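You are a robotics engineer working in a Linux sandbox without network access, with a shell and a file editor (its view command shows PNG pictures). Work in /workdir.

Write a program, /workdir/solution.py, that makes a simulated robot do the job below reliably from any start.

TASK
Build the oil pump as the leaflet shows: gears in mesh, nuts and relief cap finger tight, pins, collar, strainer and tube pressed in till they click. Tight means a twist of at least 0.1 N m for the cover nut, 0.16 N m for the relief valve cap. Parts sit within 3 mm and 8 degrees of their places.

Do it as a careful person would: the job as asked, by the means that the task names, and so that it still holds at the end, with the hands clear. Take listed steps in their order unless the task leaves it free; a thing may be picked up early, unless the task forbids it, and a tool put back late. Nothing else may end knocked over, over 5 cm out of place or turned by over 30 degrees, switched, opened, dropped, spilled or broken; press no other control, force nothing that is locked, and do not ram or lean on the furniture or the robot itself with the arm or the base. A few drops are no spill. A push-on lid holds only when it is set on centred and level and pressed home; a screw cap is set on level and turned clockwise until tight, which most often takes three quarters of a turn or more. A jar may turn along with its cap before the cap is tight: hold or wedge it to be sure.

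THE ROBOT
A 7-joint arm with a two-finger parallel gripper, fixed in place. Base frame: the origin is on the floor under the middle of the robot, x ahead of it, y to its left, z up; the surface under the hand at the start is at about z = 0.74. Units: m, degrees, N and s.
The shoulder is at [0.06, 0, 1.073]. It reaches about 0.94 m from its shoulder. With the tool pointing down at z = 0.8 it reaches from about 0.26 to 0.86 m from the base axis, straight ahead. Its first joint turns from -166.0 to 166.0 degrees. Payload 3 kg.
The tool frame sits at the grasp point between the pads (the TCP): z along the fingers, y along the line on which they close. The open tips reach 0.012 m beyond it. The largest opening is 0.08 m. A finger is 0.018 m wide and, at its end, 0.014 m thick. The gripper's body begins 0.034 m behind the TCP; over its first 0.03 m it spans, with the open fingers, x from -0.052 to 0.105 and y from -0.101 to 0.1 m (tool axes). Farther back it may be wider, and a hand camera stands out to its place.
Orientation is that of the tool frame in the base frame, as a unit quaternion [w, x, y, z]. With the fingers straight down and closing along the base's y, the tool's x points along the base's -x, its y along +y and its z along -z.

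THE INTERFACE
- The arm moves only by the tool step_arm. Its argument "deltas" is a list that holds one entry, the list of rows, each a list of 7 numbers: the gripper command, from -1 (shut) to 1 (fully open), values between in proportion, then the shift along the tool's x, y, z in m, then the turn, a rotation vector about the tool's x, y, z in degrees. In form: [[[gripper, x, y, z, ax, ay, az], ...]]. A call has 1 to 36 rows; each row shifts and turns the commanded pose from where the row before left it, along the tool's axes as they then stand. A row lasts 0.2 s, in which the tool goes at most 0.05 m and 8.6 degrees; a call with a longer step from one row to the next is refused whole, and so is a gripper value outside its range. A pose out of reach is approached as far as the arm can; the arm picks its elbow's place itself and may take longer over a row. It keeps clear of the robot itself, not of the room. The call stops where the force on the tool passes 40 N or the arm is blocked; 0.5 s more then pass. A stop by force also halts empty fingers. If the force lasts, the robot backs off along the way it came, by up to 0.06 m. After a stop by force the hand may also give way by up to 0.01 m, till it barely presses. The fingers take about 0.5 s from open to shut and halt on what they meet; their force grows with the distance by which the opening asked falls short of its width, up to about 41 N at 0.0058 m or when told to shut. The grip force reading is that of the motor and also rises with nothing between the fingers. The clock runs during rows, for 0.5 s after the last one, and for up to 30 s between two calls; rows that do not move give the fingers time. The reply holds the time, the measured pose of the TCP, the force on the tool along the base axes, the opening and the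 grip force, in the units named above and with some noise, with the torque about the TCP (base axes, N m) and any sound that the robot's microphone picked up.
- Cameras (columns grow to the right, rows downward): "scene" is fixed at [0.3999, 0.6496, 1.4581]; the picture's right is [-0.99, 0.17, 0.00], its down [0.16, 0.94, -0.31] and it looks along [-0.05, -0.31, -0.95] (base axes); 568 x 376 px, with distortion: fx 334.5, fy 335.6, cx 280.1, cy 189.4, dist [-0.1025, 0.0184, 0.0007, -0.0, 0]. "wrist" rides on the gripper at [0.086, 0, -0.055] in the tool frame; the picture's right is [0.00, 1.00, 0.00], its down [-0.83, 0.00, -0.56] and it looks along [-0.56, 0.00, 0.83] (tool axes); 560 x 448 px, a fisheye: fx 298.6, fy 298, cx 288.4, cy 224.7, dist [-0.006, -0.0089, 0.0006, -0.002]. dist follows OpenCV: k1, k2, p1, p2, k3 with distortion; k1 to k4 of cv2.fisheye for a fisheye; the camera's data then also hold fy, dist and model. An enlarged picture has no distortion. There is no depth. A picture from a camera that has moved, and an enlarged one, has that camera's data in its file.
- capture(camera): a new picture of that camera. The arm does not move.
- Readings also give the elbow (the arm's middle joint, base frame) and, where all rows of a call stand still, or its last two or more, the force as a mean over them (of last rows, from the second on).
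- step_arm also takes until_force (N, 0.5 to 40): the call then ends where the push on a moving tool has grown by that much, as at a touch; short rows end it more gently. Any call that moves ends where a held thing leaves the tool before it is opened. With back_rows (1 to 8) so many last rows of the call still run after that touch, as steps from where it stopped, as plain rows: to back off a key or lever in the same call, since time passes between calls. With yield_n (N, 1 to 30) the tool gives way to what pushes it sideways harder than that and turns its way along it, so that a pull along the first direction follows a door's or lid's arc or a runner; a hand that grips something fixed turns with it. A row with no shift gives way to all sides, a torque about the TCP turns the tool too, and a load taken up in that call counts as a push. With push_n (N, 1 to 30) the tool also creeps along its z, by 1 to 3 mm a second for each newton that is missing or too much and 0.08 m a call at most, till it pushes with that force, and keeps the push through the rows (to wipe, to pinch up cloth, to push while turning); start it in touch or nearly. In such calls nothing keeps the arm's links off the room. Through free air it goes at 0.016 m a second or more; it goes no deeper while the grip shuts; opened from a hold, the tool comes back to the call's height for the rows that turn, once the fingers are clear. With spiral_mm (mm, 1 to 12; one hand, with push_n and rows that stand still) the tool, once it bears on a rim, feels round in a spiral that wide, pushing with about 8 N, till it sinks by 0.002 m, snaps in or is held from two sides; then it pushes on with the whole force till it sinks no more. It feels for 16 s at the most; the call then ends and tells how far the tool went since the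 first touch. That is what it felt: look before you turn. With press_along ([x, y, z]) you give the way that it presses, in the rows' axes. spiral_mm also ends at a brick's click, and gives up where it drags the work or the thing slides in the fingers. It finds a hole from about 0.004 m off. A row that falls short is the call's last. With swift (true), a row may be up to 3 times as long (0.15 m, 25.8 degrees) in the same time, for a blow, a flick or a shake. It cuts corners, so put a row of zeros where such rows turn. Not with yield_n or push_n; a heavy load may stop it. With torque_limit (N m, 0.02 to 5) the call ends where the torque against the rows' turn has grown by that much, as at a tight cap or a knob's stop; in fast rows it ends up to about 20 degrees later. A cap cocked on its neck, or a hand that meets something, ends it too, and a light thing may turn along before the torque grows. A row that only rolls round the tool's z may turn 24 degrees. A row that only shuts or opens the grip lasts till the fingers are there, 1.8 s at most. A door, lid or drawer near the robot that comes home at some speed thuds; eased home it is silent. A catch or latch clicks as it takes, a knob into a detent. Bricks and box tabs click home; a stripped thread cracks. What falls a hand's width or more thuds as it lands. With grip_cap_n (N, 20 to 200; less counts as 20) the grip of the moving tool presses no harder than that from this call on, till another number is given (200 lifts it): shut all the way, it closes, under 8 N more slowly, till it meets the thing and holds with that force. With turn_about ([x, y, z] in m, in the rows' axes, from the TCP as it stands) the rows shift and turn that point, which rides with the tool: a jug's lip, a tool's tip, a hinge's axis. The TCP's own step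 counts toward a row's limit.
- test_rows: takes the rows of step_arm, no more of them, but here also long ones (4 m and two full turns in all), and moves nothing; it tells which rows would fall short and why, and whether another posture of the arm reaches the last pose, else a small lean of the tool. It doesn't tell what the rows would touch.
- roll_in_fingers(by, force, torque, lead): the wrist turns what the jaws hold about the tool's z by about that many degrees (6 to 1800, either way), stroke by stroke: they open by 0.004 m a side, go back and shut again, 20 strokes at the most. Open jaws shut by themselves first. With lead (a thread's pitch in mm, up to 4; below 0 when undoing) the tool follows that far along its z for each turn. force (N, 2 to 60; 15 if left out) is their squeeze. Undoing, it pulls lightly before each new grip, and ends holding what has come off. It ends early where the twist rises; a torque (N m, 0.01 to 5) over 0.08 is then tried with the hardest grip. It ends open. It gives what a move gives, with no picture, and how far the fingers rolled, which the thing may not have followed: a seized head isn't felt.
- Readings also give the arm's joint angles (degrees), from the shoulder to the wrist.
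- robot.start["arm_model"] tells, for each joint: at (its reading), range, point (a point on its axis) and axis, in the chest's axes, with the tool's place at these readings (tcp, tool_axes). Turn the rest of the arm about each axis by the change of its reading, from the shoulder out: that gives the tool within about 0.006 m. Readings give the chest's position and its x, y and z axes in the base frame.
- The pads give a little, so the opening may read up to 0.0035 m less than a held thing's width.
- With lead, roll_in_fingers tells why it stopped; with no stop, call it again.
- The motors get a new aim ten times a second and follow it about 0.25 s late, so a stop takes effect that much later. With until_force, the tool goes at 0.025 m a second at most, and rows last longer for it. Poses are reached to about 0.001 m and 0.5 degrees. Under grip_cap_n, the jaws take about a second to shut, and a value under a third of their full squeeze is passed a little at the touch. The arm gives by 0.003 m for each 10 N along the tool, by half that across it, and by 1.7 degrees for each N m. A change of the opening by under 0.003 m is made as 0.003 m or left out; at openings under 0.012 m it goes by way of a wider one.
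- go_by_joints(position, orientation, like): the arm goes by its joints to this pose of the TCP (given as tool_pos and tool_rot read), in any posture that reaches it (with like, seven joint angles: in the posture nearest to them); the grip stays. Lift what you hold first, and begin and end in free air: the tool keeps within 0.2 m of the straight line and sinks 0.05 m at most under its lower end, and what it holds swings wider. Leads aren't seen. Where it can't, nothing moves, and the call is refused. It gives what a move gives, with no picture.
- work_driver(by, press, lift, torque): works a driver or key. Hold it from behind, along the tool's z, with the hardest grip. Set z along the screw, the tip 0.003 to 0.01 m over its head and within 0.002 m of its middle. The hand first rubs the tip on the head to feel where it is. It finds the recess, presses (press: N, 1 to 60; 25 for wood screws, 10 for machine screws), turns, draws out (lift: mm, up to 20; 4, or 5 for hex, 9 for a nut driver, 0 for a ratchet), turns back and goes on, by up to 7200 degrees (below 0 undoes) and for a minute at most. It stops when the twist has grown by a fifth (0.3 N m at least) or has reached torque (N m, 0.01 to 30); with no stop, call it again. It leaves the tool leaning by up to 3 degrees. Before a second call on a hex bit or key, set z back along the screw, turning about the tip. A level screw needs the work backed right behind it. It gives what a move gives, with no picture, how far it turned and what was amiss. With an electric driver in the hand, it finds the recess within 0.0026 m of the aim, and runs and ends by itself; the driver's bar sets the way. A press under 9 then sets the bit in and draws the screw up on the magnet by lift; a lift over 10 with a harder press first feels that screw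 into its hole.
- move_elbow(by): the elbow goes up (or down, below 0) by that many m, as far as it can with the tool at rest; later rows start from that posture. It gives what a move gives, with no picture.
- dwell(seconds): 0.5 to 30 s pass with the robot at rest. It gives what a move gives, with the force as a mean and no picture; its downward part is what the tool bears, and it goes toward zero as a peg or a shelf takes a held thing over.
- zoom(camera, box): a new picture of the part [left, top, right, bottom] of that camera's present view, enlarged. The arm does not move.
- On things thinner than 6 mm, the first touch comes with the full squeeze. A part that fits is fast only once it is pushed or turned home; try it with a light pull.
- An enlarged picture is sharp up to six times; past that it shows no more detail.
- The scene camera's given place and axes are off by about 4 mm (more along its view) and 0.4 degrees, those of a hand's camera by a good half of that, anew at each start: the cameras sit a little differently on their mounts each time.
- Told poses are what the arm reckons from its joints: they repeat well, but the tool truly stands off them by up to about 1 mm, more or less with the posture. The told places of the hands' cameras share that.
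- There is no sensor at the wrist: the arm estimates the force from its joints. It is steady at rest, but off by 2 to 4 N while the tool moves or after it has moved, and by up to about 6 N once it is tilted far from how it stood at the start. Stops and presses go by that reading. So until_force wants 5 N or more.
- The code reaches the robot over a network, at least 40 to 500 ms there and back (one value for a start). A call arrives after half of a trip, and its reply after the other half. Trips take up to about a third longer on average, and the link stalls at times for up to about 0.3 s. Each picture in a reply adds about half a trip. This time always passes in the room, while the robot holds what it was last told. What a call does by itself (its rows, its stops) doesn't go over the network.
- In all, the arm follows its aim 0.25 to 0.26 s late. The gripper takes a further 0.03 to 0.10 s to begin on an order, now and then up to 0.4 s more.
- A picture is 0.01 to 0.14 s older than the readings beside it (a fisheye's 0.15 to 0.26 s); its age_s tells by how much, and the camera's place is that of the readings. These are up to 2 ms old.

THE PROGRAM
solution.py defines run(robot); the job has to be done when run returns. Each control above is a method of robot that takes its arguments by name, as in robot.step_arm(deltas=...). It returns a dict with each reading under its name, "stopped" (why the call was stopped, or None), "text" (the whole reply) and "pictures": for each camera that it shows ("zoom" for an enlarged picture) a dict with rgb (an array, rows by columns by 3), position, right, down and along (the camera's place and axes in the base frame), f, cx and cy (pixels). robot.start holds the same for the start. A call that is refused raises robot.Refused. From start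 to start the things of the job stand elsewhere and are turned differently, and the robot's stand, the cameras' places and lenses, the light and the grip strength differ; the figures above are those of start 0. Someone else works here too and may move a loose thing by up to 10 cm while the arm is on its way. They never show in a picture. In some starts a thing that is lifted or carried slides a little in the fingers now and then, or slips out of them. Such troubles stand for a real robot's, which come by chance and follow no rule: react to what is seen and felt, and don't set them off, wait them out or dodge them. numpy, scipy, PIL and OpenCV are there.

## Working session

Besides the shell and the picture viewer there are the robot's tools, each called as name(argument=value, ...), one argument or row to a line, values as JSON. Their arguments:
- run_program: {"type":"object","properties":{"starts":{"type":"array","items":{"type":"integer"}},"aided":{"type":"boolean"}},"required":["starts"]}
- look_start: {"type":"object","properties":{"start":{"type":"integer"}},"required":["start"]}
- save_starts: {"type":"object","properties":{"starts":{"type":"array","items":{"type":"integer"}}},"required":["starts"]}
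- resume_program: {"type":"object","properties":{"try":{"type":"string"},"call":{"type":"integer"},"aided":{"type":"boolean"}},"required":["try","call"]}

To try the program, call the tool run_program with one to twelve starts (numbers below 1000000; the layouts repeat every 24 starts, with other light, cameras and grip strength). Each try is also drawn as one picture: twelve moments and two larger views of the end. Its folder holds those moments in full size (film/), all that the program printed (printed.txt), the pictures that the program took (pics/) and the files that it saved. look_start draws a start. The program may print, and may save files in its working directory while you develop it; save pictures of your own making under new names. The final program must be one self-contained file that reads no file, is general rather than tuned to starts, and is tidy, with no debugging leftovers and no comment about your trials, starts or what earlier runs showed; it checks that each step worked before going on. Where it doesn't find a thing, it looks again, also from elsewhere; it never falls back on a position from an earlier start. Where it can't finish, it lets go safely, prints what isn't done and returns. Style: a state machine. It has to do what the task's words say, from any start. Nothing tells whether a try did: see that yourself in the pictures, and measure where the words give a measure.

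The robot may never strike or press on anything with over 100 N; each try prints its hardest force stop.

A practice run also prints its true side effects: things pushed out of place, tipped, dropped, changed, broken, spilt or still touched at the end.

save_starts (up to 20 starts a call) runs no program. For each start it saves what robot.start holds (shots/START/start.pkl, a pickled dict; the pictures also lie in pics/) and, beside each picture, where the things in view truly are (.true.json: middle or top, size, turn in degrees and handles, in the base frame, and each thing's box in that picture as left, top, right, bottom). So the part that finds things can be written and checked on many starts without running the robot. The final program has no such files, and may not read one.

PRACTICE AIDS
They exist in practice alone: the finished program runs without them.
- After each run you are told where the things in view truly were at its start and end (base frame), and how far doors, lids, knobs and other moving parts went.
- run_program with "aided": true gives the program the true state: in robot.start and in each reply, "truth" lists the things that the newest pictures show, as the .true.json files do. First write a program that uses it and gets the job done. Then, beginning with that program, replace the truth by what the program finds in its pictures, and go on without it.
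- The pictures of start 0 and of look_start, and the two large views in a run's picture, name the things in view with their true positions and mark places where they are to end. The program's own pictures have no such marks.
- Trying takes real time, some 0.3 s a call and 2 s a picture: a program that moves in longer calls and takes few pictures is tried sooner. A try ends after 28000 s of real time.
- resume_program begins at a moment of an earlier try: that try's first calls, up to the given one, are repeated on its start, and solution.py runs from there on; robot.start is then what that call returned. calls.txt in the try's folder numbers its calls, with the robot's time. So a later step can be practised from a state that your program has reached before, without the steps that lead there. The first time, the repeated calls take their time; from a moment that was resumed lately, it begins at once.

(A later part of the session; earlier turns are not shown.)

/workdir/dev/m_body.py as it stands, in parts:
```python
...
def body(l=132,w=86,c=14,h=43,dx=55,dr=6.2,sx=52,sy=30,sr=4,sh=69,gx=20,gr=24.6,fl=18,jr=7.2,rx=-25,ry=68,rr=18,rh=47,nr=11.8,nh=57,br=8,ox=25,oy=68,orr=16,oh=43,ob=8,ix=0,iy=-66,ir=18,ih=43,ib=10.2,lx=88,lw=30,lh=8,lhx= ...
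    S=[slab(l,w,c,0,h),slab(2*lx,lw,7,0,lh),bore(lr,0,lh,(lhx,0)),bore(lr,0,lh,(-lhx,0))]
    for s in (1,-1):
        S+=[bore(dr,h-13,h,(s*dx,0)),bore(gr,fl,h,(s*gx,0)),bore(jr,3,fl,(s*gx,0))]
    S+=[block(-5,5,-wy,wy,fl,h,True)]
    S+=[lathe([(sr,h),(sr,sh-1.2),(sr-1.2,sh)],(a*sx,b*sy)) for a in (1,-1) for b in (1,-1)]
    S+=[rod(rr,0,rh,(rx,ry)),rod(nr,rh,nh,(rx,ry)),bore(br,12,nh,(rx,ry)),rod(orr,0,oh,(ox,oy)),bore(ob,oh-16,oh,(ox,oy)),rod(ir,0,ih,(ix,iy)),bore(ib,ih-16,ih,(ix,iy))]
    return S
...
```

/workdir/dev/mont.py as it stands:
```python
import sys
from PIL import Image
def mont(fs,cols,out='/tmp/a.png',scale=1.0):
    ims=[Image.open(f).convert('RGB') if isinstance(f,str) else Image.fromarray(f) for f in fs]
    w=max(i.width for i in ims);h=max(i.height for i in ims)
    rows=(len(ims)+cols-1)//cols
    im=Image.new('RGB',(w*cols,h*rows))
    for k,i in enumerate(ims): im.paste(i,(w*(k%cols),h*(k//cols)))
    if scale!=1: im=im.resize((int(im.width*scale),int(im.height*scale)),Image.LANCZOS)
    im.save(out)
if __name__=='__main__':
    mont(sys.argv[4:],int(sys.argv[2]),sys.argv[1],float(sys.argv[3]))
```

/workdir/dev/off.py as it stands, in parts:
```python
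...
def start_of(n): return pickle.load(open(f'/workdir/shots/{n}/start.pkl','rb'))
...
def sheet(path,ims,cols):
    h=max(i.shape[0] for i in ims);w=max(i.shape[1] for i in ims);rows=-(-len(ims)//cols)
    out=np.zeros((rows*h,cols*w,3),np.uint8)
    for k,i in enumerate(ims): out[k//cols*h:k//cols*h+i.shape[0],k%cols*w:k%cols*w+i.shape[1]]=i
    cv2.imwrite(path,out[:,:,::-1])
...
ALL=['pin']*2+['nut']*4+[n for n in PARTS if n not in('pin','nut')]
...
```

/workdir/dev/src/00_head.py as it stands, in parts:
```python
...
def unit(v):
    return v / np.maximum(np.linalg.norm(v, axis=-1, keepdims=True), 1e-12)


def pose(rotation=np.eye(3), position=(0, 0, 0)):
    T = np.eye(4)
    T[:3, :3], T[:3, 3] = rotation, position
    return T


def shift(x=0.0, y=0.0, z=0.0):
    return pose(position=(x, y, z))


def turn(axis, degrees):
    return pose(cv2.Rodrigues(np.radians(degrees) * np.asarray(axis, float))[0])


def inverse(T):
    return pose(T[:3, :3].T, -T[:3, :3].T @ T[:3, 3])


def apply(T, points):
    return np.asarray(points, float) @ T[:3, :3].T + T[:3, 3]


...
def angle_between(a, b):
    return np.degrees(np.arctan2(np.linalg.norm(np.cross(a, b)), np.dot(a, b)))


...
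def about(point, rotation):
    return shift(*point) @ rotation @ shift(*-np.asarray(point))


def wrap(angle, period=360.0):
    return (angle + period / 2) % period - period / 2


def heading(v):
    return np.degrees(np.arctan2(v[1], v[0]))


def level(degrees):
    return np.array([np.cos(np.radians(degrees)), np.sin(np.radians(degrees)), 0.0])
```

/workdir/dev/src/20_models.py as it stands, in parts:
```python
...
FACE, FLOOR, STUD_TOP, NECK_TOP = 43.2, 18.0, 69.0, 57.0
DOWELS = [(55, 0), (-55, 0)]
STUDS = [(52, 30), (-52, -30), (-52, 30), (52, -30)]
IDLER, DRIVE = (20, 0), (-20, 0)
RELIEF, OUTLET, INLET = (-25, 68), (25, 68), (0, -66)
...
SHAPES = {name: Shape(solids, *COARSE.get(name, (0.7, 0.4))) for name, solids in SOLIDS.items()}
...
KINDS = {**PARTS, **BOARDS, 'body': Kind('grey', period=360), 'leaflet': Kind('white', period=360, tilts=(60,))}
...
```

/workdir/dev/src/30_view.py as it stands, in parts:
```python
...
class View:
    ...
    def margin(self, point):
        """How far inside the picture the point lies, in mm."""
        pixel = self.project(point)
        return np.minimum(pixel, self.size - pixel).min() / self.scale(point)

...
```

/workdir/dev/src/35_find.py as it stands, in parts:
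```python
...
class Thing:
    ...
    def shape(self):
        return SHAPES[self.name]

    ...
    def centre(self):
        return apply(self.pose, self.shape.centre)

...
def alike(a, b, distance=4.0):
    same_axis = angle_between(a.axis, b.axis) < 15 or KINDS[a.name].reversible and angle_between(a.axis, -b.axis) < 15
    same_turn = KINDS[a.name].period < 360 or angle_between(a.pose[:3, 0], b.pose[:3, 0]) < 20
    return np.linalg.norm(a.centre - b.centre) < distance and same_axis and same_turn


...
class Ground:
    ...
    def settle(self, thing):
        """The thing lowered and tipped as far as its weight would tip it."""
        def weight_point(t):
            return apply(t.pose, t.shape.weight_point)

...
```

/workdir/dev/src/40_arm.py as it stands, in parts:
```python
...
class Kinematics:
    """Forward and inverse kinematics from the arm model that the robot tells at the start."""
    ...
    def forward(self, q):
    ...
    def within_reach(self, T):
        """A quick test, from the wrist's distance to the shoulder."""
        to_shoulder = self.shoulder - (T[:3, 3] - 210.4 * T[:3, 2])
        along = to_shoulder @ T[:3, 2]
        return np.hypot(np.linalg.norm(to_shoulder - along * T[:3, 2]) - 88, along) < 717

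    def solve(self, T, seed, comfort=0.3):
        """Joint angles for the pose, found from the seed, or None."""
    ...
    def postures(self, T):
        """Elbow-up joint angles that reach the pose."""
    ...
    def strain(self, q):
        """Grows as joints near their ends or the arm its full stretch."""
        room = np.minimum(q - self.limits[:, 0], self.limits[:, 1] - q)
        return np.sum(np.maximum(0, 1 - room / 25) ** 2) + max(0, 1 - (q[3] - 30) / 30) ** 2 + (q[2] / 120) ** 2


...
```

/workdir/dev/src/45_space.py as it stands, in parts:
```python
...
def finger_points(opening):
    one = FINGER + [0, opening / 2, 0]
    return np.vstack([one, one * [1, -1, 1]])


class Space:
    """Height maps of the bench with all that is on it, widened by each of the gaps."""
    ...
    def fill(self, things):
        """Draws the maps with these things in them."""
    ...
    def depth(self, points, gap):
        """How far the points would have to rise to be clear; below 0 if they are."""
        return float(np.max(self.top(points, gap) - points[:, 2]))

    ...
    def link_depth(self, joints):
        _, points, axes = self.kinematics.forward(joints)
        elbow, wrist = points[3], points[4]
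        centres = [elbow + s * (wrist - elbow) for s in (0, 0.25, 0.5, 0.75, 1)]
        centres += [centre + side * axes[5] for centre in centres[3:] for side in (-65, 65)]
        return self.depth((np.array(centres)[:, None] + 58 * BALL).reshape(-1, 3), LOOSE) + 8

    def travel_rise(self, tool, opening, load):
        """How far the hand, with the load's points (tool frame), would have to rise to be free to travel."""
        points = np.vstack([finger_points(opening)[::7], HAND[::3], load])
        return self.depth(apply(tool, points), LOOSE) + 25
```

View /tmp/s.png

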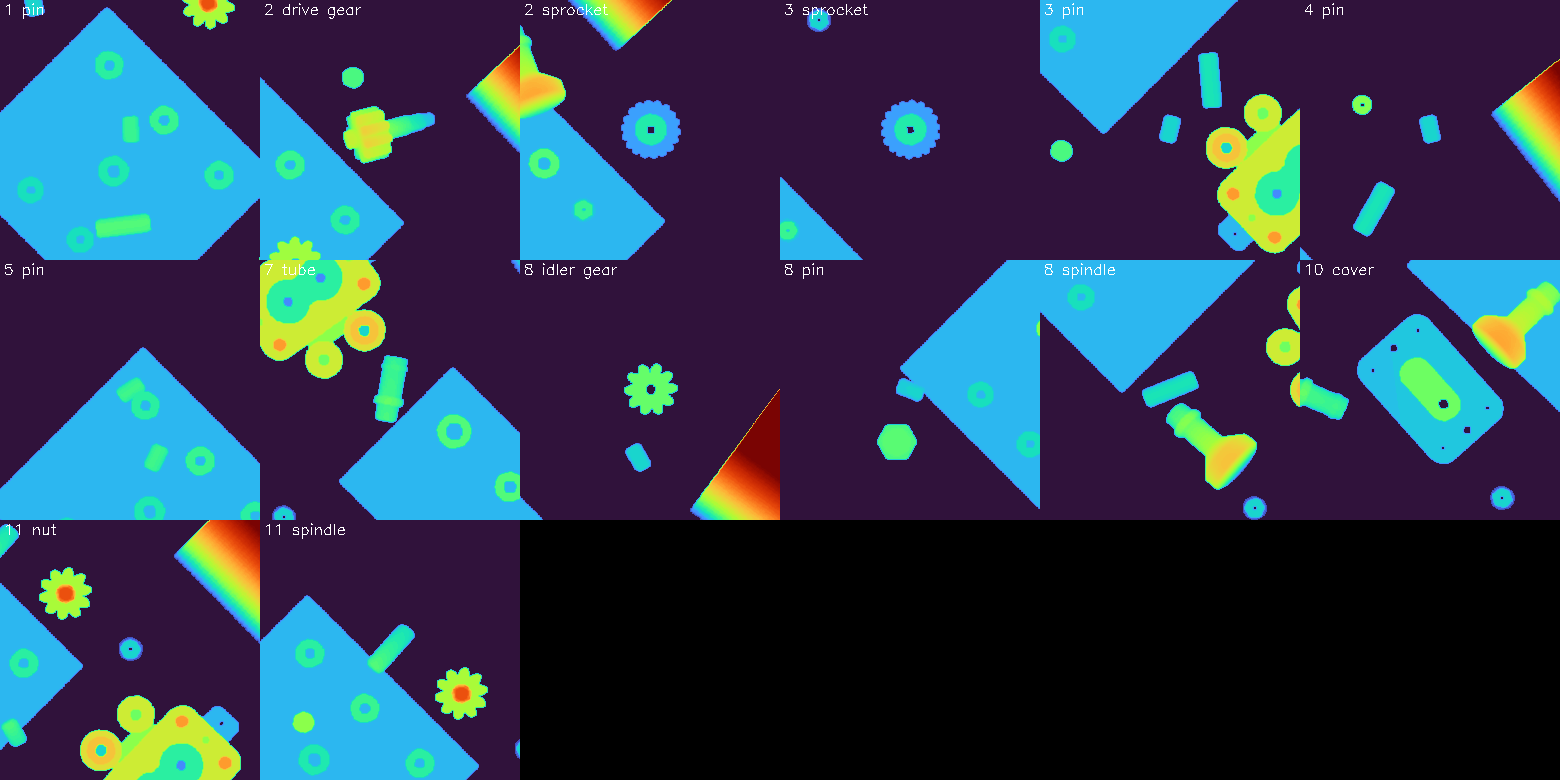

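```bash
cd /workdir
cat > dev/src/50_plan.py <<'E'

# ---------------------------------------------------------------- planning

@dataclass
class Band:
    """A stretch of a part, along its axis, that the pads can close on, and the directions in which they can."""
    bottom: float
    top: float
    width: float
    period: float = 0   # the directions come that many degrees apart; any will do if 0
    phase: float = 0


# The first band of each part is the one by which it is fitted.
BANDS = {
    'pin': [Band(0, 22, 11.8)],
    'spindle': [Band(0, 50, 14)],
    'idler gear': [Band(0, 25, 45.8, 36, 18)],
    'drive gear': [Band(45, 70, 14), Band(10, 35, 45.8, 36, 18)],
    'cover': [Band(12, 25.4, 27.9, 180, 90)],
    'nut': [Band(2.5, 12, 13, 60)],
    'plunger': [Band(0, 22, 16)],
    'spring': [Band(0, 29.4, 13.8)],
    'cap': [Band(3, 21, 30, 60)],
    'sprocket': [Band(7, 16.8, 26.4), Band(0, 6, 53.4)],
    'collar': [Band(0, 12, 22)],
    'tube': [Band(22, 60, 19)],
    'strainer': [Band(68, 82, 56), Band(27, 47, 20)],
}
# For parts that lie: where their end faces are, and how far above the axis the pads take them.
ENDS = {'pin': (0, 22, 0), 'spindle': (0, 50, 0), 'idler gear': (0, 25, 12), 'drive gear': (10, 35, 19),
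        'nut': (0.5, 12, 0), 'plunger': (0, 22, 0), 'spring': (0.5, 29.4, 0), 'cap': (0, 24, 0), 'collar': (0, 12, 2),
        'tube': (0, 60, 0)}
TILTS = (0, 12, 18, 24, -12, -24, -34, -44)


@dataclass
class Stance:
    """A pose of the tool with joint angles that reach it."""
    tool: np.ndarray
    joints: np.ndarray
    cost: float
    hold: 'Hold' = None


@dataclass
class Hold:
    """A part in the fingers: its pose in the tool's frame, its width there and an opening that clears it."""
    name: str
    pose: np.ndarray
    width: float
    clear: float

    @property
    def load(self):
        return apply(self.pose, SHAPES[self.name].hull[::5])


def raised(T, height):
    return shift(z=height) @ T


def lean_of(T):
    return angle_between(T[:3, 2], Z)


def frames(thing):
    """The thing's pose, and the one with its ends changed over where they are alike."""
    flipped = thing.pose @ about(thing.shape.centre, turn(X, 180))
    return [thing.pose, flipped] if KINDS[thing.name].reversible else [thing.pose]


def upright(thing):
    return min(frames(thing), key=lean_of)


def tipping_angle(shape):
    foot = shape.corners[shape.corners[:, 2] < shape.low[2] + 0.2]
    return np.degrees(np.arctan2(np.abs(foot[:, :2]).max(0).min(), shape.weight_point[2]))


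def tool_at(point, closing, tilt):
    """The tool with its pads' middle at the point, closing along that direction and tilted about it."""
    x = unit(np.cross(closing, -Z))
    return pose(np.column_stack([x, closing, np.cross(x, closing)]), point) @ turn(Y, -tilt) @ shift(z=-PAD_MIDDLE)


def pad_reach(tilt):
    """How far below their middle the tilted pads end."""
    return 9.2 * np.abs(level(tilt)).sum()


def closings(T, band):
    directions = [T[:3, :3] @ level(yaw) for yaw in np.arange(0, 360, band.period or 15) + band.phase]
    return [direction for direction in directions if abs(direction[2]) < 0.27]


def fitting_grips(thing, bite):
    """Tool poses from straight above, with bite mm of the part between the pads: (tool, width, how far it may rise)."""
    T, band = upright(thing), BANDS[thing.name][0]
    if lean_of(T) < 6:
        for closing in closings(T, band):
            point = apply(T, [0, 0, band.top - bite + pad_reach(0)])
            yield tool_at(point, level(heading(closing)), 0), band.width, min(bite - 7, 4)


def moving_grips(thing):
    """Tool poses in which the part can be carried, however it lies: (tool, width, how far it may rise)."""
    T = upright(thing)
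    lean = lean_of(T)
    if abs(lean - 90) > 45:
        for band, tilt in itertools.product(BANDS[thing.name], TILTS):
            bite, sign = min(band.top - band.bottom, 15), np.sign(90 - lean)
            point = apply(T, [0, 0, (band.top if sign > 0 else band.bottom) + sign * (pad_reach(tilt) - bite)])
            for closing in closings(T, band):
                yield tool_at(point, closing, tilt), band.width, bite - 6 - abs(tilt) / 20
        return
    across = unit(np.cross(Z, T[:3, 2]))
    for tilt, side in itertools.product(TILTS, (1, -1)):
        give = pad_reach(tilt) - 3 - min(abs(tilt), 24) / 16
        for band in BANDS[thing.name]:
            inset = min(4, (band.top - band.bottom) / 2)
            for height in np.linspace(band.bottom + inset, band.top - inset, int((band.top - band.bottom) // 10) + 1):
                yield tool_at(apply(T, [0, 0, height]), side * across, tilt), band.width, give
        if thing.name in ENDS and abs(lean - 90) < 22:
            bottom, top, above = ENDS[thing.name]
            for aside in (0, 5, -5):
                point = apply(T, [0, 0, (bottom + top) / 2]) + above * np.cross(T[:3, 2], across) + aside * across
                yield tool_at(point, side * T[:3, 2], tilt), top - bottom, give


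def fouls(thing, tool, width, opening):
    """Whether the part itself is in the way of the hand, or of the pads as they close."""
    x, y, z = np.abs(local := apply(inverse(tool) @ thing.pose, thing.shape.hull)).T
    behind = -local[:, 2]
    pads = (x < 9.5) & (behind > -12) & (behind < 7) & (y > width / 2 + 2)
    fingers = (x < 12) & (behind >= 7) & (y > width / 2 + 8) & (y < opening / 2 + 30)
    palm = (behind > 32) & (local[:, 0] > np.where(behind > 45, -56, -26))
    return (pads | fingers | palm).any()


class Planner:
    """Chooses grips, places and ways that keep the robot clear of all it knows of."""

    def __init__(self, space):
        self.space, self.kinematics = space, space.kinematics

    def stances(self, options, near, most):
        """Stances, the cheapest first, for the best of the options (cost, tool, hold) that the arm reaches."""
        found = []
        options = sorted((o for o in options if self.kinematics.within_reach(o[1])), key=lambda option: option[0])
        for tried, (cost, tool, hold) in enumerate(options):
            if tried >= (most if found else 4 * most):
                break
            for q in self.kinematics.postures(tool):
                if self.space.link_depth(q) < 0 and self.kinematics.solve(raised(tool, 70), q, 0) is not None:
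                    effort = self.kinematics.strain(q) + np.abs(q - near).max() / 300
                    found.append(Stance(tool, q, cost + effort, hold))
        return sorted(found, key=lambda stance: stance.cost)

    def pick_options(self, thing, grips):
        options = []
        for tool, width, give in grips:
            for gap, penalty in ((14, 0), (9, 0.3), (5, 1.0)):
                opening = min(width + gap, 80)
                rise = max(self.space.rise(tool, width, opening), 0)
                if rise <= give:
                    tool = raised(tool, rise)
                    if not fouls(thing, tool, width, opening):
                        crowded = self.space.depth(apply(tool, finger_points(opening)), WIDE) > 0
                        askew = angle_between(tool[:3, 2], -Z) / 60 + 3 * abs(tool[2, 1])
                        askew += np.hypot(*(tool[:3, 3] - apply(thing.pose, thing.shape.weight_point))[:2]) / 100
                        hold = Hold(thing.name, inverse(tool) @ upright(thing), width, opening)
                        options.append((penalty + 0.3 * crowded + rise / 15 + askew, tool, hold))
                    break
        return options

    def places(self, hold, goals, near, spare):
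        """Stances for bringing the held part to one of the goals (cost, pose), or to within spare mm above it."""
        options = []
        for cost, goal in goals:
            tool = goal @ inverse(hold.pose)
            if self.kinematics.within_reach(tool):
                rise = max(self.space.rise(tool, hold.width, hold.width + 6), 0)
                if rise <= spare:
                    options.append((cost + rise / 12, raised(tool, rise), hold))
        return self.stances(options, near, 10)

    def free_spots(self, around, radius):
        """Bare places on the mat that the arm reaches with ease, the handiest first."""
        ground = self.space.ground
        ticks = np.arange(-600, 601, 25)
        spots = np.array([[*(around[:2] + offset), ground.table] for offset in itertools.product(ticks, ticks)])
        reach = np.linalg.norm((spots - self.kinematics.shoulder)[:, :2], axis=1)
        spots = spots[(ground.margin(spots) > radius + 35) & (reach > 400) & (reach < 720)]
        rim = np.array([r * level(angle) for r in (radius / 3, radius) for angle in range(0, 360, 30)])
        spots = spots[(self.space.top(spots[:, None] + rim, LOOSE) == ground.table).all(1)]
        wide = np.array([r * level(angle) for r in (50, 90, 130) for angle in range(0, 360, 20)])
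        clutter = np.clip(self.space.top(spots[:, None] + wide, LOOSE) - ground.table - 8, 0, 50).mean(1)
        spots = spots[np.argsort(np.linalg.norm(spots - around, axis=1) + 40 * clutter)]
        apart = []
        for spot in spots:
            if all(np.linalg.norm(spot - other) > 55 for other in apart) and len(apart) < 16:
                apart.append(spot)
        return apart

    def set_downs(self, hold, attitude, spots, near, drop=0.5):
        """Stances for setting the held part down, turned any way about the vertical from that attitude."""
        attitude = pose(attitude[:3, :3])
        points = apply(attitude, SHAPES[hold.name].hull)
        attitude = shift(*-apply(attitude, SHAPES[hold.name].centre)[:2], 0.3 - points[:, 2].min()) @ attitude
        tool = attitude @ inverse(hold.pose)
        if max(3 - apply(tool, HAND)[:, 2].min(), 1 - apply(tool, finger_points(hold.clear))[:, 2].min()) > drop:
            return []
        for first in range(0, len(spots), 2):
            goals = [(0.1 * k, shift(*spot) @ turn(Z, yaw) @ attitude)
                     for k, spot in enumerate(spots[first:first + 2]) for yaw in range(0, 360, 20)]
            stances = self.places(hold, goals, near, drop)
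            if stances:
                return stances
        return []

    def way(self, start, end, opening, load):
        """Joint angles to pass on a clear way by the joints, each leg close to a straight line; or None."""
        count = int(np.abs(end - start).max() // 24 + 1) * 6
        path = start + np.linspace(0, 1, count + 1)[:, None] * (end - start)
        tools = [self.kinematics.forward(q)[0] for q in path]
        if any(self.space.travel_rise(tool, opening, load) > 8 for tool in tools):
            return None
        if any(self.space.link_depth(q) > 0 for q in path[::2]):
            return None
        places = np.array([tool[:3, 3] for tool in tools])
        for legs in (1, 2, 3, 6):
            ends = np.arange(legs + 1) * count // legs
            if all(straight_enough(places[a:b + 1]) for a, b in zip(ends, ends[1:])):
                return path[ends[1:]]
        return None


def straight_enough(places):
    chord = places[0] + np.linspace(0, 1, len(places))[:, None] * (places[-1] - places[0])
    return np.linalg.norm(places - chord, axis=1).max() < 150 and places[:, 2].min() > places[[0, -1], 2].min() - 30
E
cat > /tmp/o.py <<'E'
import sys;sys.argv=sys.argv[:1]
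exec(open('/workdir/dev/t_plan.py').read())
for n in range(12):
    g,known,loose=load(n);o=g.outline;m=o.mean(0);az=heading(m);u=level(az)[:2];v=level(az+90)[:2]
    f=np.argsort(np.linalg.norm(o,axis=1))[:2];e=unit(o[f[0]]-o[f[1]]);nrm=np.array([e[1],-e[0]]);nrm*=np.sign(nrm@m);e=np.array([-nrm[1],nrm[0]])
    P=np.array([t.centre[:2] for t in loose]);s=start_of(n)
    print(n,f'normal {heading(nrm):.0f} depth',np.sort(o@nrm)[[0,-1]].round(),'along',np.sort(o@e)[[0,-1]].round(),'parts depth',np.sort(P@nrm)[[0,-1]].round(),'along',np.sort(P@e)[[0,-1]].round(),'start',(1000*np.array(s['tool_pos'][:2])@np.c_[nrm,e]).round(),[(k.name[-4:],(k.centre[:2]@np.c_[nrm,e]).round().tolist()) for k in known[:2]])
E
python3 /tmp/o.py
```

```text
0 normal 45 depth [ 383. 1118.] along [-541.  668.] parts depth [421. 879.] along [-381.  485.] start [441. 256.] [('flet', [887.0, 164.0]), ('body', [606.0, 63.0])]
1 normal 45 depth [ 383. 1120.] along [-541.  667.] parts depth [432. 786.] along [-375.  498.] start [378. 283.] [('flet', [938.0, 49.0]), ('body', [670.0, 88.0])]
2 normal 45 depth [ 436. 1173.] along [-644.  567.] parts depth [476. 848.] along [-466.  386.] start [ 348. -298.] [('flet', [962.0, -67.0]), ('body', [710.0, -32.0])]
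3 normal 45 depth [ 385. 1122.] along [-545.  667.] parts depth [443. 880.] along [-379.  472.] start [ 380. -187.] [('flet', [941.0, 155.0]), ('body', [586.0, 35.0])]
4 normal 45 depth [ 334. 1071.] along [-548.  664.] parts depth [345. 775.] along [-380.  439.] start [ 363. -192.] [('flet', [879.0, -22.0]), ('body', [577.0, 80.0])]
5 normal 45 depth [ 382. 1119.] along [-443.  768.] parts depth [437. 792.] along [-281.  520.] start [557.  49.] [('flet', [941.0, 63.0]), ('body', [651.0, 151.0])]
6 normal 45 depth [ 337. 1072.] along [-545.  668.] parts depth [378. 772.] along [-365.  460.] start [483. -41.] [('flet', [892.0, -15.0]), ('body', [567.0, 51.0])]
7 normal 45 depth [ 334. 1072.] along [-543.  664.] parts depth [371. 740.] along [-430.  530.] start [375.  91.] [('flet', [903.0, 42.0]), ('body', [639.0, 72.0])]
8 normal 45 depth [ 333. 1070.] along [-514.  670.] parts depth [376. 824.] along [-416.  467.] start [377. 227.] [('flet', [874.0, -38.0]), ('body', [641.0, 78.0])]
9 normal 45 depth [ 383. 1120.] along [-550.  564.] parts depth [411. 805.] along [-313.  293.] start [531. 163.] [('flet', [936.0, -103.0]), ('body', [606.0, -41.0])]
10 normal 45 depth [ 384. 1121.] along [-598.  612.] parts depth [413. 807.] along [-469.  437.] start [ 432. -250.] [('flet', [922.0, -31.0]), ('body', [577.0, 8.0])]
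11 normal 45 depth [ 427. 1167.] along [-492.  716.] parts depth [461. 851.] along [-366.  406.] start [330. 317.] [('flet', [972.0, 54.0]), ('body', [734.0, 112.0])]
```

```bash
cd /workdir && python3 - <<'E'
p='/workdir/dev/src/50_plan.py';s=open(p).read()
old=s[s.index("    def set_downs("):s.index("    def way(")]
new='''    def set_downs(self, hold, attitude, spots, near, drop=0.5):
        """Stances for setting the held part down, turned any way about the vertical from that attitude."""
        for first in range(0, len(spots), 2):
            goals = [(0.1 * k, shift(*spot) @ turn(Z, yaw) @ on_floor(hold.name, attitude))
                     for k, spot in enumerate(spots[first:first + 2]) for yaw in range(0, 360, 20)]
            stances = self.places(hold, goals, near, drop)
            if stances:
                return stances
        return []

    def to_fit(self, thing, seat, goals, near):
        """A pick from which the part can go straight to its seat, or None."""
        for pick in self.stances(self.pick_options(thing, fitting_grips(thing, seat.bite)), near, 12)[:6]:
            if self.places(pick.hold, goals, pick.joints, seat.spare):
                return pick
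        return None

    def to_stand(self, thing, near):
        """A pick from which the part can be set down nearer upright, on a free spot; or None."""
        overturned = lean_of(upright(thing)) > 135
        options = []
        for cost, tool, hold in self.pick_options(thing, moving_grips(thing)):
            attitude = righted(hold, overturned)
            if attitude is not None:
                options.append((cost + lean_of(attitude) / tipping_angle(thing.shape), tool, hold))
        spots = self.free_spots(thing.centre, thing.shape.radius + 10) if options else []
        for pick in self.stances(options, near, 16)[:4]:
            if self.set_downs(pick.hold, righted(pick.hold, overturned), spots, pick.joints, 10 if overturned else 0.5):
                return pick
        return None

    def to_shift(self, thing, near):
        """A pick from which the part can be laid elsewhere as it lies, or None."""
        picks = self.stances(self.pick_options(thing, moving_grips(thing)), near, 16)
        return picks[0] if picks else None

    def lay_down(self, hold, attitude, around, near):
        """A stance for laying the held part where it can be stood up from, or None."""
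        spots = self.free_spots(around, SHAPES[hold.name].radius + 10)
        fallback = None
        for first in range(0, len(spots), 2):
            for stance in self.set_downs(hold, attitude, spots[first:first + 2], near, 4)[:4]:
                fallback = fallback or stance
                if self.to_stand(self.space.ground.settle(Thing(hold.name, stance.tool @ hold.pose)), stance.joints):
                    return stance
        return fallback

'''
s=s.replace(old,new)
s=s.replace('''class Planner:''','''def on_floor(name, attitude):
    """The pose of a part in that attitude, its middle over the origin and its lowest point just above it."""
    R = pose(attitude[:3, :3])
    return shift(*-apply(R, SHAPES[name].centre)[:2], 0.3 - apply(R, SHAPES[name].hull)[:, 2].min()) @ R


def righted(hold, overturned=False):
    """The attitude nearest upright in which the hand can let the part go on the bench; None if it would fall back."""
    if KINDS[hold.name].reversible and hold.pose[:3, 2] @ (X - Z) < 0:
        hold.pose = hold.pose @ about(SHAPES[hold.name].centre, turn(X, 180))
    axis = unit(np.cross(hold.pose[2, :3], -Z))
    for lean in np.arange(0, 112 if overturned else 0.55 * tipping_angle(SHAPES[hold.name]), 2):
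        tool = on_floor(hold.name, turn(axis, lean)) @ inverse(hold.pose)
        sunk = max(3 - apply(tool, HAND)[:, 2].min(), 1 - apply(tool, finger_points(hold.width + 6))[:, 2].min())
        if sunk < (9 if overturned else 0):
            return turn(axis, lean)
    return None


class Planner:''')
open(p,'w').write(s)
E
cat > dev/src/25_seats.py <<'E'


@dataclass
class Seat:
    """A step of the leaflet: the part, and where and how it goes in. Heights are its origin's in the body's frame."""
    name: str
    at: tuple
    home: float
    entry: float    # where it first meets its hole or its stud
    held_to: float  # how far down it has to be brought, at the least, before the hand may let go
    way: str
    bite: float     # how much of it the pads take
    torque: float = 0.0

    @property
    def spare(self):
        return self.held_to - self.home


SEATS = [
    *[Seat('pin', at, 30, FACE, 37, 'press', 10) for at in DOWELS],
    Seat('spindle', IDLER, 4, FLOOR, 11, 'press', 12),
    Seat('idler gear', IDLER, FLOOR, 54, 34, 'drop', 9),
    Seat('drive gear', DRIVE, 8, 33, 10, 'drop', 21),
    Seat('cover', (0, 0), FACE, 98, FACE + 1, 'drop', 11),
    *[Seat('nut', at, 53, STUD_TOP, 54, 'screw', 9, 0.1) for at in STUDS],
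    Seat('plunger', RELIEF, 20, NECK_TOP, 50, 'drop', 10),
    Seat('spring', RELIEF, 35, NECK_TOP, 48, 'drop', 11),
    Seat('cap', RELIEF, 47, NECK_TOP, 48, 'screw', 14, 0.16),
    Seat('sprocket', DRIVE, 70, 87, 74, 'drop', 9.5),
    Seat('collar', DRIVE, 86, 98, 90, 'press', 10),
    Seat('tube', OUTLET, 27, FACE, 36, 'press', 18),
    Seat('strainer', INLET, 28, FACE, 36, 'press', 14),
]
E
cat > dev/t_plan.py <<'E'
exec(open('/workdir/dev/off.py').read())
def load(n):
    f=f'/workdir/data/world{n}.pkl'
    g,known=pickle.load(open(f,'rb'))
    return g,known,[Thing(*p) for p in pickle.load(open(f'/workdir/data/parts{n}.pkl','rb'))]
def flat(g,t,spot):
    return g.settle(Thing(t.name,shift(*(spot-t.centre))@upright(t))).pose
for n in map(int,sys.argv[1:]):
    g,known,loose=load(n);K=Kinematics(start_of(n));S=Space(g,K);P=Planner(S);body=[k for k in known if k.name=='body'][0];fitted=[];q=K.zero;t0=time.time();out=[]
    for seat in SEATS:
        name=seat.name
        yaws=[0] if name=='cover' else range(0,360,90) if name=='sprocket' else range(0,360,15)
        goals=[(0,body.pose@shift(*seat.at,seat.home)@turn(Z,y)) for y in yaws];how=''
        t=[t for t in loose if t.name==name][0];loose.remove(t);S.fill(known+fitted+loose)
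        for k in range(4):
            p=P.to_fit(t,seat,goals,q)
            if p: how+=f'F{p.cost:.1f}';break
            p=P.to_stand(t,q)
            if p:
                att=righted(p.hold);st=P.set_downs(p.hold,att,P.free_spots(t.centre,t.shape.radius+10),p.joints)[0]
                how+=f'U{p.cost:.1f}/{st.cost:.1f}({lean_of(att):.0f}) ';t=Thing(name,pose(position=(st.tool@p.hold.pose)[:3,3]));continue
            p=P.to_shift(t,q)
            if not p: how+='!!NOPICK';break
            st=P.lay_down(p.hold,flat(g,t,P.free_spots(t.centre,t.shape.radius+10)[0]),t.centre,p.joints)
            if not st: how+='!!NOLAY';break
            how+=f'S{p.cost:.1f} ';t=g.settle(Thing(name,st.tool@p.hold.pose))
        else: how+='!!LOOP'
        if not how.startswith('F'): out.append(f'{name} {how}')
        fitted.append(Thing(name,goals[0][1]))
    print(n,f'{time.time()-t0:.0f}s',' | '.join(out),flush=True)
E
(python3 dev/t_plan.py 0 1 2 3 4 5 > /tmp/a.txt 2>&1 & python3 dev/t_plan.py 6 7 8 9 10 11 > /tmp/b.txt 2>&1; wait); cat /tmp/a.txt /tmp/b.txt
```

```text
0 3s pin U1.6/0.4(10) F0.2 | pin U2.1/0.4(10) F0.1 | spindle U1.5/0.4(0) F0.1 | idler gear U0.6/0.0(0) F0.2 | tube U1.7/0.4(2) F0.1 | strainer !!NOPICK
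Traceback (most recent call last):
  File "/workdir/dev/t_plan.py", line 24, in <module>
    st=P.lay_down(p.hold,flat(g,t,P.free_spots(t.centre,t.shape.radius+10)[0]),t.centre,p.joints)
                                  ~~~~~~~~~~~~~~~~~~~~~~~~~~~~~~~~~~~~~~~~^^^
IndexError: list index out of range
6 3s pin U2.0/0.3(10) F0.2 | pin U2.1/0.5(10) F0.2 | spindle U1.2/0.2(0) F0.2 | idler gear U0.7/0.2(0) F0.2 | nut U1.0/0.1(0) F0.1 | collar U0.4/0.2(4) F0.1 | tube U0.8/0.3(0) F0.2 | strainer !!NOPICK
7 3s pin U2.3/0.5(10) F0.2 | pin U1.9/0.2(10) F0.2 | spindle U1.3/0.3(2) F0.2 | nut U0.2/0.0(0) U0.2/0.0(0) U0.2/0.0(0) U0.2/0.0(0) !!LOOP | tube S1.1 U0.9/0.3(6) F0.2 | strainer U0.6/0.8(0) F0.2
8 3s pin S0.6 U1.8/0.2(10) F0.2 | pin !!NOPICK | spindle S0.9 U1.0/0.2(0) F0.2 | idler gear U1.3/0.2(0) F0.2 | drive gear U0.5/0.1(0) F0.2 | tube U1.4/0.5(2) F0.2 | strainer U1.3/0.3(0) F0.2
9 3s pin U2.4/0.3(10) F0.1 | pin U2.6/0.5(10) F0.1 | spindle S0.5 U0.9/0.3(0) F0.2 | idler gear U0.6/0.2(0) F0.2 | nut U0.2/0.2(0) U0.2/0.0(0) U0.2/0.0(0) U0.2/0.0(0) !!LOOP | nut U0.6/0.1(0) F0.2 | tube U1.2/0.3(0) F0.1 | strainer U0.7/0.3(0) F0.1
Traceback (most recent call last):
  File "/workdir/dev/t_plan.py", line 24, in <module>
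    st=P.lay_down(p.hold,flat(g,t,P.free_spots(t.centre,t.shape.radius+10)[0]),t.centre,p.joints)
                                  ~~~~~~~~~~~~~~~~~~~~~~~~~~~~~~~~~~~~~~~~^^^
IndexError: list index out of range
```

```bash
cd /workdir && python3 - <<'E'
p='/workdir/dev/src/50_plan.py';s=open(p).read()
old=s[s.index("def fouls("):s.index("def on_floor(")]
new='''def fouls(thing, tool, width, opening):
    """Whether the part itself is in the way of the hand, or of the pads as they close."""
    x, y, z = apply(inverse(tool) @ thing.pose, thing.shape.hull).T
    pads = (np.abs(x) < 9.5) & (z < 12) & (z > -7) & (np.abs(y) > width / 2 + 2)
    fingers = (np.abs(x) < 12) & (z <= -7) & (np.abs(y) > width / 2 + 8) & (np.abs(y) < opening / 2 + 30)
    palm = z < np.interp(x, (-60, -56, -28, -25, 25, 28, 66, 70), (-200, -45, -45, -32, -32, -55, -55, -32))
    return (pads | fingers | palm).any()


'''
s=s.replace(old,new)
old=s[s.index("    def pick_options("):s.index("    def places(")]
new='''    def pick_options(self, thing, grips):
        """Those of the grips that there is room for, as (cost, tool, hold)."""
        options = []
        for tool, width, give in grips:
            for gap, penalty in ((14, 0), (9, 0.3), (5, 1.0)):
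                opening = min(width + gap, 80)
                rise = max(self.space.rise(tool, width, opening), 0)
                while rise <= give and fouls(thing, raised(tool, rise), width, opening):
                    rise += 1.5
                if rise <= give:
                    tool = raised(tool, rise)
                    crowded = self.space.depth(apply(tool, finger_points(opening)), WIDE) > 0
                    askew = angle_between(tool[:3, 2], -Z) / 60 + 3 * abs(tool[2, 1])
                    askew += np.hypot(*(tool[:3, 3] - apply(thing.pose, thing.shape.weight_point))[:2]) / 100
                    hold = Hold(thing.name, inverse(tool) @ upright(thing), width, opening)
                    options.append((penalty + 0.3 * crowded + rise / 15 + askew, tool, hold))
                    break
        return options

'''
s=s.replace(old,new)
s=s.replace("self.space.rise(tool, hold.width, hold.width + 6)","self.space.rise(tool, hold.width + 6)")
s=s.replace('''    def free_spots(self, around, radius):
''','''    def free_spots(self, around):
''').replace("ground.margin(spots) > radius + 35","ground.margin(spots) > 60").replace("for r in (radius / 3, radius) for angle","for r in (5, 15) for angle")
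s=s.replace("self.free_spots(thing.centre, thing.shape.radius + 10)","self.free_spots(thing.centre)").replace("self.free_spots(around, SHAPES[hold.name].radius + 10)","self.free_spots(around)")
s=s.replace('''        for first in range(0, len(spots), 2):
            goals = [(0.1 * k, shift(*spot) @ turn(Z, yaw) @ on_floor(hold.name, attitude))
                     for k, spot in enumerate(spots[first:first + 2]) for yaw in range(0, 360, 20)]
            stances = self.places(hold, goals, near, drop)
''','''        attitude, hull, ground = on_floor(hold.name, attitude), SHAPES[hold.name].hull[::3], self.space.ground
        for first in range(0, len(spots), 2):
            goals = [(0.1 * k, shift(*spot) @ turn(Z, yaw) @ attitude)
                     for k, spot in enumerate(spots[first:first + 2]) for yaw in range(0, 360, 20)]
            goals = [(cost, goal) for cost, goal in goals if self.space.top(apply(goal, hull), WIDE).max() == ground.table
                     and ground.margin(apply(goal, hull)).min() > 15]
            stances = self.places(hold, goals, near, drop)
''')
open(p,'w').write(s)
p='/workdir/dev/t_plan.py';s=open(p).read()
s=s.replace(",t.shape.radius+10)",")");open(p,'w').write(s)
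E
(python3 dev/t_plan.py 0 1 2 3 4 5 > /tmp/a.txt 2>&1 & python3 dev/t_plan.py 6 7 8 9 10 11 > /tmp/b.txt 2>&1; wait); cat /tmp/a.txt /tmp/b.txt
```

```text
0 3s pin U1.6/0.3(10) F0.1 | pin U2.1/0.4(10) F0.1 | spindle U1.5/0.4(0) F0.1 | idler gear U0.6/0.1(0) F0.2 | tube U1.7/0.4(2) F0.2 | strainer !!NOPICK
1 3s pin S0.9 U1.8/0.2(10) F0.2 | pin U1.8/0.2(10) F0.2 | spindle U1.0/0.4(0) F0.1 | drive gear U0.7/0.4(0) F0.1 | cap U0.8/0.1(0) F0.2 | tube U1.2/0.3(0) F0.1 | strainer U0.6/0.2(0) F0.2
2 3s pin U2.0/0.3(10) F0.2 | pin U1.8/0.4(10) F0.3 | spindle U1.2/0.3(0) F0.2 | drive gear S0.8 U1.6/0.6(0) F0.2 | plunger U0.7/0.1(0) F0.3 | sprocket U1.2/0.2(0) F0.3 | collar U1.2/0.2(0) F0.2 | tube U0.9/0.3(0) F0.2 | strainer U0.4/0.4(0) F0.2
3 3s pin U2.9/0.5(10) F0.3 | pin S0.5 U2.3/0.4(10) F0.2 | spindle U2.1/0.6(0) F0.3 | nut U0.8/0.4(0) F0.2 | sprocket U1.0/0.5(0) F0.2 | tube U0.8/0.3(0) F0.3 | strainer U0.4/0.3(0) F0.2
4 2s pin S0.7 U1.7/0.3(10) F0.3 | pin U2.0/0.4(10) F0.3 | spindle U1.4/0.3(6) F0.3 | tube U1.5/0.3(6) F0.2 | strainer U0.5/0.6(0) F0.2
5 4s pin S1.9 U2.1/0.6(10) F0.2 | pin U1.9/0.3(10) F0.2 | spindle U1.0/0.3(0) F0.1 | idler gear U0.4/0.1(0) F0.2 | nut U1.2/0.2(2) F0.2 | plunger U0.5/0.4(0) F0.2 | tube S0.2 U1.3/0.5(0) F0.2 | strainer U0.3/0.2(0) F0.1
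6 3s pin U2.0/0.4(10) F0.2 | pin U2.1/0.5(10) F0.2 | spindle U1.2/0.2(0) F0.2 | idler gear U0.7/0.2(0) F0.2 | nut U1.0/0.1(0) F0.1 | collar U0.4/0.2(4) F0.1 | tube U0.8/0.3(0) F0.2 | strainer !!NOPICK
7 3s pin U2.3/0.4(10) F0.2 | pin U1.9/0.2(10) F0.2 | spindle U1.3/0.3(2) F0.2 | tube S1.1 U1.1/0.3(6) F0.2 | strainer U0.6/0.8(0) F0.2
8 3s pin S0.6 U1.8/0.2(10) F0.2 | pin !!NOPICK | spindle S0.9 U1.0/0.3(0) F0.2 | idler gear U1.3/0.2(0) F0.2 | drive gear U0.5/0.1(0) F0.2 | tube U1.4/0.5(2) F0.2 | strainer U1.2/0.3(4) F0.2
9 3s pin U2.4/0.3(10) F0.1 | pin U2.6/0.6(10) F0.1 | spindle S0.5 U0.9/0.2(0) F0.2 | idler gear U0.6/0.1(0) F0.2 | nut U0.6/0.0(0) F0.2 | tube U1.2/0.3(0) F0.2 | strainer U0.7/0.3(0) F0.1
10 3s pin S0.5 U1.9/0.3(10) F0.2 | pin U2.6/0.8(10) F0.2 | spindle U1.1/0.3(0) F0.2 | idler gear U0.5/0.2(0) F0.2 | drive gear U0.5/0.1(0) F0.2 | cover U1.0/0.2(0) F0.1 | cap U0.5/0.1(0) F0.2 | collar U0.8/0.2(2) F0.2 | tube U1.2/0.5(0) F0.1 | strainer U0.3/0.2(0) F0.1
11 3s pin U1.9/0.4(8) F0.2 | pin U2.0/0.3(10) F0.2 | spindle U1.4/0.2(0) F0.2 | drive gear U0.7/0.3(0) F0.2 | nut U1.3/0.3(0) F0.2 | nut U0.8/0.3(0) F0.2 | tube U1.7/0.6(0) F0.2 | strainer U0.5/0.6(0) F0.1
```

```bash
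cd /workdir && cat > /tmp/d.py <<'E'
import sys;sys.argv=sys.argv[:1]
exec(open('/workdir/dev/t_plan.py').read())
ims=[]
for n,name,k in ((0,'strainer',0),(6,'strainer',0),(8,'pin',1)):
    g,known,loose=load(n);K=Kinematics(start_of(n));S=Space(g,K);P=Planner(S)
    t=[t for t in loose if t.name==name][k]
    S.fill(known+[o for o in loose if o is not t])
    print(n,name,'lean',lean_of(t.pose),'r',np.hypot(*(t.centre-K.shoulder)[:2]),'axis vs radial',wrap(heading(t.axis)-heading(t.centre-K.shoulder)))
    for T,w,give in list(moving_grips(t))[:60]:
        f=S.depth(apply(T,finger_points(w+5)),TIGHT)+1;h=S.depth(apply(T,HAND),WIDE)+3
        if max(f,h)<give+3: print(f'  w{w} give {give:.1f} tilt {angle_between(T[:3,2],-Z):.0f} f {f:.1f} h {h:.1f} foul',[int(fouls(t,raised(T,r),w,w+5)) for r in (0,3,6)],K.within_reach(T),len(K.postures(T)))
    S.fill(known+loose);c=(t.centre[:2]-S.corner).astype(int);im=cv2.getRectSubPix(S.maps[TIGHT],(300,300),tuple(map(float,c)))
    im=cv2.applyColorMap(np.clip(np.sqrt(im)*22,0,255).astype(np.uint8),cv2.COLORMAP_TURBO)[::-1,:,::-1].copy();cv2.putText(im,f'{n} {t.name}',(3,14),0,.5,(255,255,255));ims.append(im)
sheet('/tmp/s.png',ims,6)
E
python3 /tmp/d.py
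```

```text
0 strainer lean 75.7387678570534 r 843.9587202679702 axis vs radial 139.09192125413773
  w20 give 6.2 tilt 0 f -7.3 h -52.3 foul [0, 0, 0] False 0
  w20 give 6.2 tilt 0 f -8.8 h -53.8 foul [0, 0, 0] False 0
  w20 give 6.2 tilt 0 f -10.3 h -55.3 foul [1, 0, 0] False 0
  w20 give 6.2 tilt 0 f -7.3 h -52.3 foul [0, 0, 0] False 0
  w20 give 6.2 tilt 0 f -8.8 h -53.8 foul [0, 0, 0] False 0
  w20 give 6.2 tilt 0 f -10.3 h -55.3 foul [1, 0, 0] False 0
  w20 give 7.2 tilt 12 f -5.7 h -35.9 foul [0, 0, 0] False 0
  w20 give 7.2 tilt 12 f -7.1 h -37.4 foul [0, 0, 0] False 0
  w20 give 7.2 tilt 12 f -8.6 h -38.9 foul [0, 0, 0] False 0
  w20 give 7.2 tilt 12 f -5.7 h -35.9 foul [1, 1, 1] False 0
  w56 give 7.5 tilt 18 f -15.1 h -35.6 foul [0, 0, 0] False 0
  w20 give 7.5 tilt 18 f -5.0 h -25.5 foul [0, 0, 0] False 0
  w20 give 7.5 tilt 18 f -6.5 h -27.0 foul [0, 0, 0] False 0
  w20 give 7.5 tilt 18 f -8.0 h -28.5 foul [0, 0, 0] False 0
  w56 give 7.6 tilt 24 f -14.6 h -25.1 foul [0, 0, 0] False 0
  w56 give 7.6 tilt 24 f -16.0 h -26.6 foul [0, 0, 0] False 0
  w20 give 7.6 tilt 24 f -4.5 h -15.0 foul [0, 0, 0] False 0
  w20 give 7.6 tilt 24 f -5.9 h -16.5 foul [0, 0, 0] False 0
  w20 give 7.6 tilt 24 f -7.4 h -17.9 foul [0, 0, 0] False 0
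  w20 give 7.2 tilt 12 f -5.7 h -46.7 foul [1, 1, 1] False 0
  w20 give 7.2 tilt 12 f -5.7 h -46.7 foul [0, 0, 0] False 0
  w20 give 7.2 tilt 12 f -7.1 h -48.2 foul [0, 0, 0] False 0
  w20 give 7.2 tilt 12 f -8.6 h -49.7 foul [0, 0, 0] False 0
  w56 give 7.6 tilt 24 f -14.6 h -49.5 foul [0, 0, 0] False 0
  w56 give 7.6 tilt 24 f -16.0 h -51.0 foul [0, 0, 0] False 0
  w20 give 7.6 tilt 24 f -4.5 h -39.4 foul [0, 0, 0] False 0
  w20 give 7.6 tilt 24 f -5.9 h -40.9 foul [0, 0, 0] False 0
  w20 give 7.6 tilt 24 f -7.4 h -42.3 foul [0, 0, 0] False 0
6 strainer lean 75.42994420769539 r 689.2394244255789 axis vs radial 99.27030175009077
  w56 give 6.2 tilt 0 f -17.6 h 6.4 foul [0, 0, 0] True 1
  w56 give 6.2 tilt 0 f -19.1 h 4.9 foul [0, 0, 0] True 1
  w20 give 6.2 tilt 0 f -7.3 h 4.7 foul [0, 0, 0] True 1
  w20 give 6.2 tilt 0 f -8.8 h 3.2 foul [0, 0, 0] True 1
  w20 give 6.2 tilt 0 f -10.3 h 1.7 foul [0, 0, 0] True 1
  w56 give 6.2 tilt 0 f -17.6 h 6.4 foul [0, 0, 0] True 1
  w56 give 6.2 tilt 0 f -19.1 h 4.9 foul [0, 0, 0] True 1
  w20 give 6.2 tilt 0 f -7.3 h 4.7 foul [0, 0, 0] True 1
  w20 give 6.2 tilt 0 f -8.8 h 3.2 foul [0, 0, 0] True 1
  w20 give 6.2 tilt 0 f -10.3 h 1.7 foul [0, 0, 0] True 1
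  w56 give 7.2 tilt 12 f -16.0 h -0.0 foul [0, 0, 0] True 1
  w56 give 7.2 tilt 12 f -17.5 h 0.9 foul [0, 0, 0] True 1
  w20 give 7.2 tilt 12 f -5.7 h 2.3 foul [0, 0, 0] True 1
  w20 give 7.2 tilt 12 f -7.2 h 2.4 foul [0, 0, 0] True 1
  w20 give 7.2 tilt 12 f -8.7 h 0.9 foul [0, 0, 0] True 1
  w56 give 7.2 tilt 12 f -17.5 h 8.9 foul [0, 0, 0] True 1
  w20 give 7.2 tilt 12 f -7.2 h 8.8 foul [1, 1, 1] True 1
  w20 give 7.2 tilt 12 f -8.7 h 7.3 foul [1, 1, 1] True 1
  w56 give 7.5 tilt 18 f -15.3 h 3.3 foul [0, 0, 0] True 1
  w56 give 7.5 tilt 18 f -16.8 h 1.8 foul [0, 0, 0] True 1
  w20 give 7.5 tilt 18 f -5.0 h 3.5 foul [0, 0, 0] True 1
  w20 give 7.5 tilt 18 f -6.5 h 2.0 foul [0, 0, 0] True 1
  w20 give 7.5 tilt 18 f -8.0 h 1.1 foul [0, 0, 0] True 1
  w56 give 7.5 tilt 18 f -16.8 h 9.1 foul [0, 0, 0] True 1
  w56 give 7.6 tilt 24 f -14.8 h 3.9 foul [0, 0, 0] True 1
  w56 give 7.6 tilt 24 f -16.3 h 5.5 foul [0, 0, 0] True 1
  w56 give 7.2 tilt 12 f -17.5 h 8.9 foul [0, 0, 0] True 1
  w20 give 7.2 tilt 12 f -7.2 h 8.8 foul [1, 1, 1] True 1
  w20 give 7.2 tilt 12 f -8.7 h 7.3 foul [1, 1, 1] True 1
  w56 give 7.2 tilt 12 f -16.0 h -0.0 foul [0, 0, 0] True 1
  w56 give 7.2 tilt 12 f -17.5 h 0.9 foul [0, 0, 0] True 1
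  w20 give 7.2 tilt 12 f -5.7 h 2.3 foul [0, 0, 0] True 1
  w20 give 7.2 tilt 12 f -7.2 h 2.4 foul [0, 0, 0] True 1
  w20 give 7.2 tilt 12 f -8.7 h 0.9 foul [0, 0, 0] True 1
  w56 give 7.6 tilt 24 f -14.8 h 3.9 foul [0, 0, 0] True 1
  w56 give 7.6 tilt 24 f -16.3 h 5.5 foul [0, 0, 0] True 1
  w20 give 7.6 tilt 24 f -4.5 h 3.3 foul [0, 0, 0] True 1
  w20 give 7.6 tilt 24 f -6.0 h 1.8 foul [0, 0, 0] True 1
  w20 give 7.6 tilt 24 f -7.5 h 0.3 foul [0, 0, 0] True 1
8 pin lean 92.55405325496463 r 599.71152306884 axis vs radial 62.55198578150305
```

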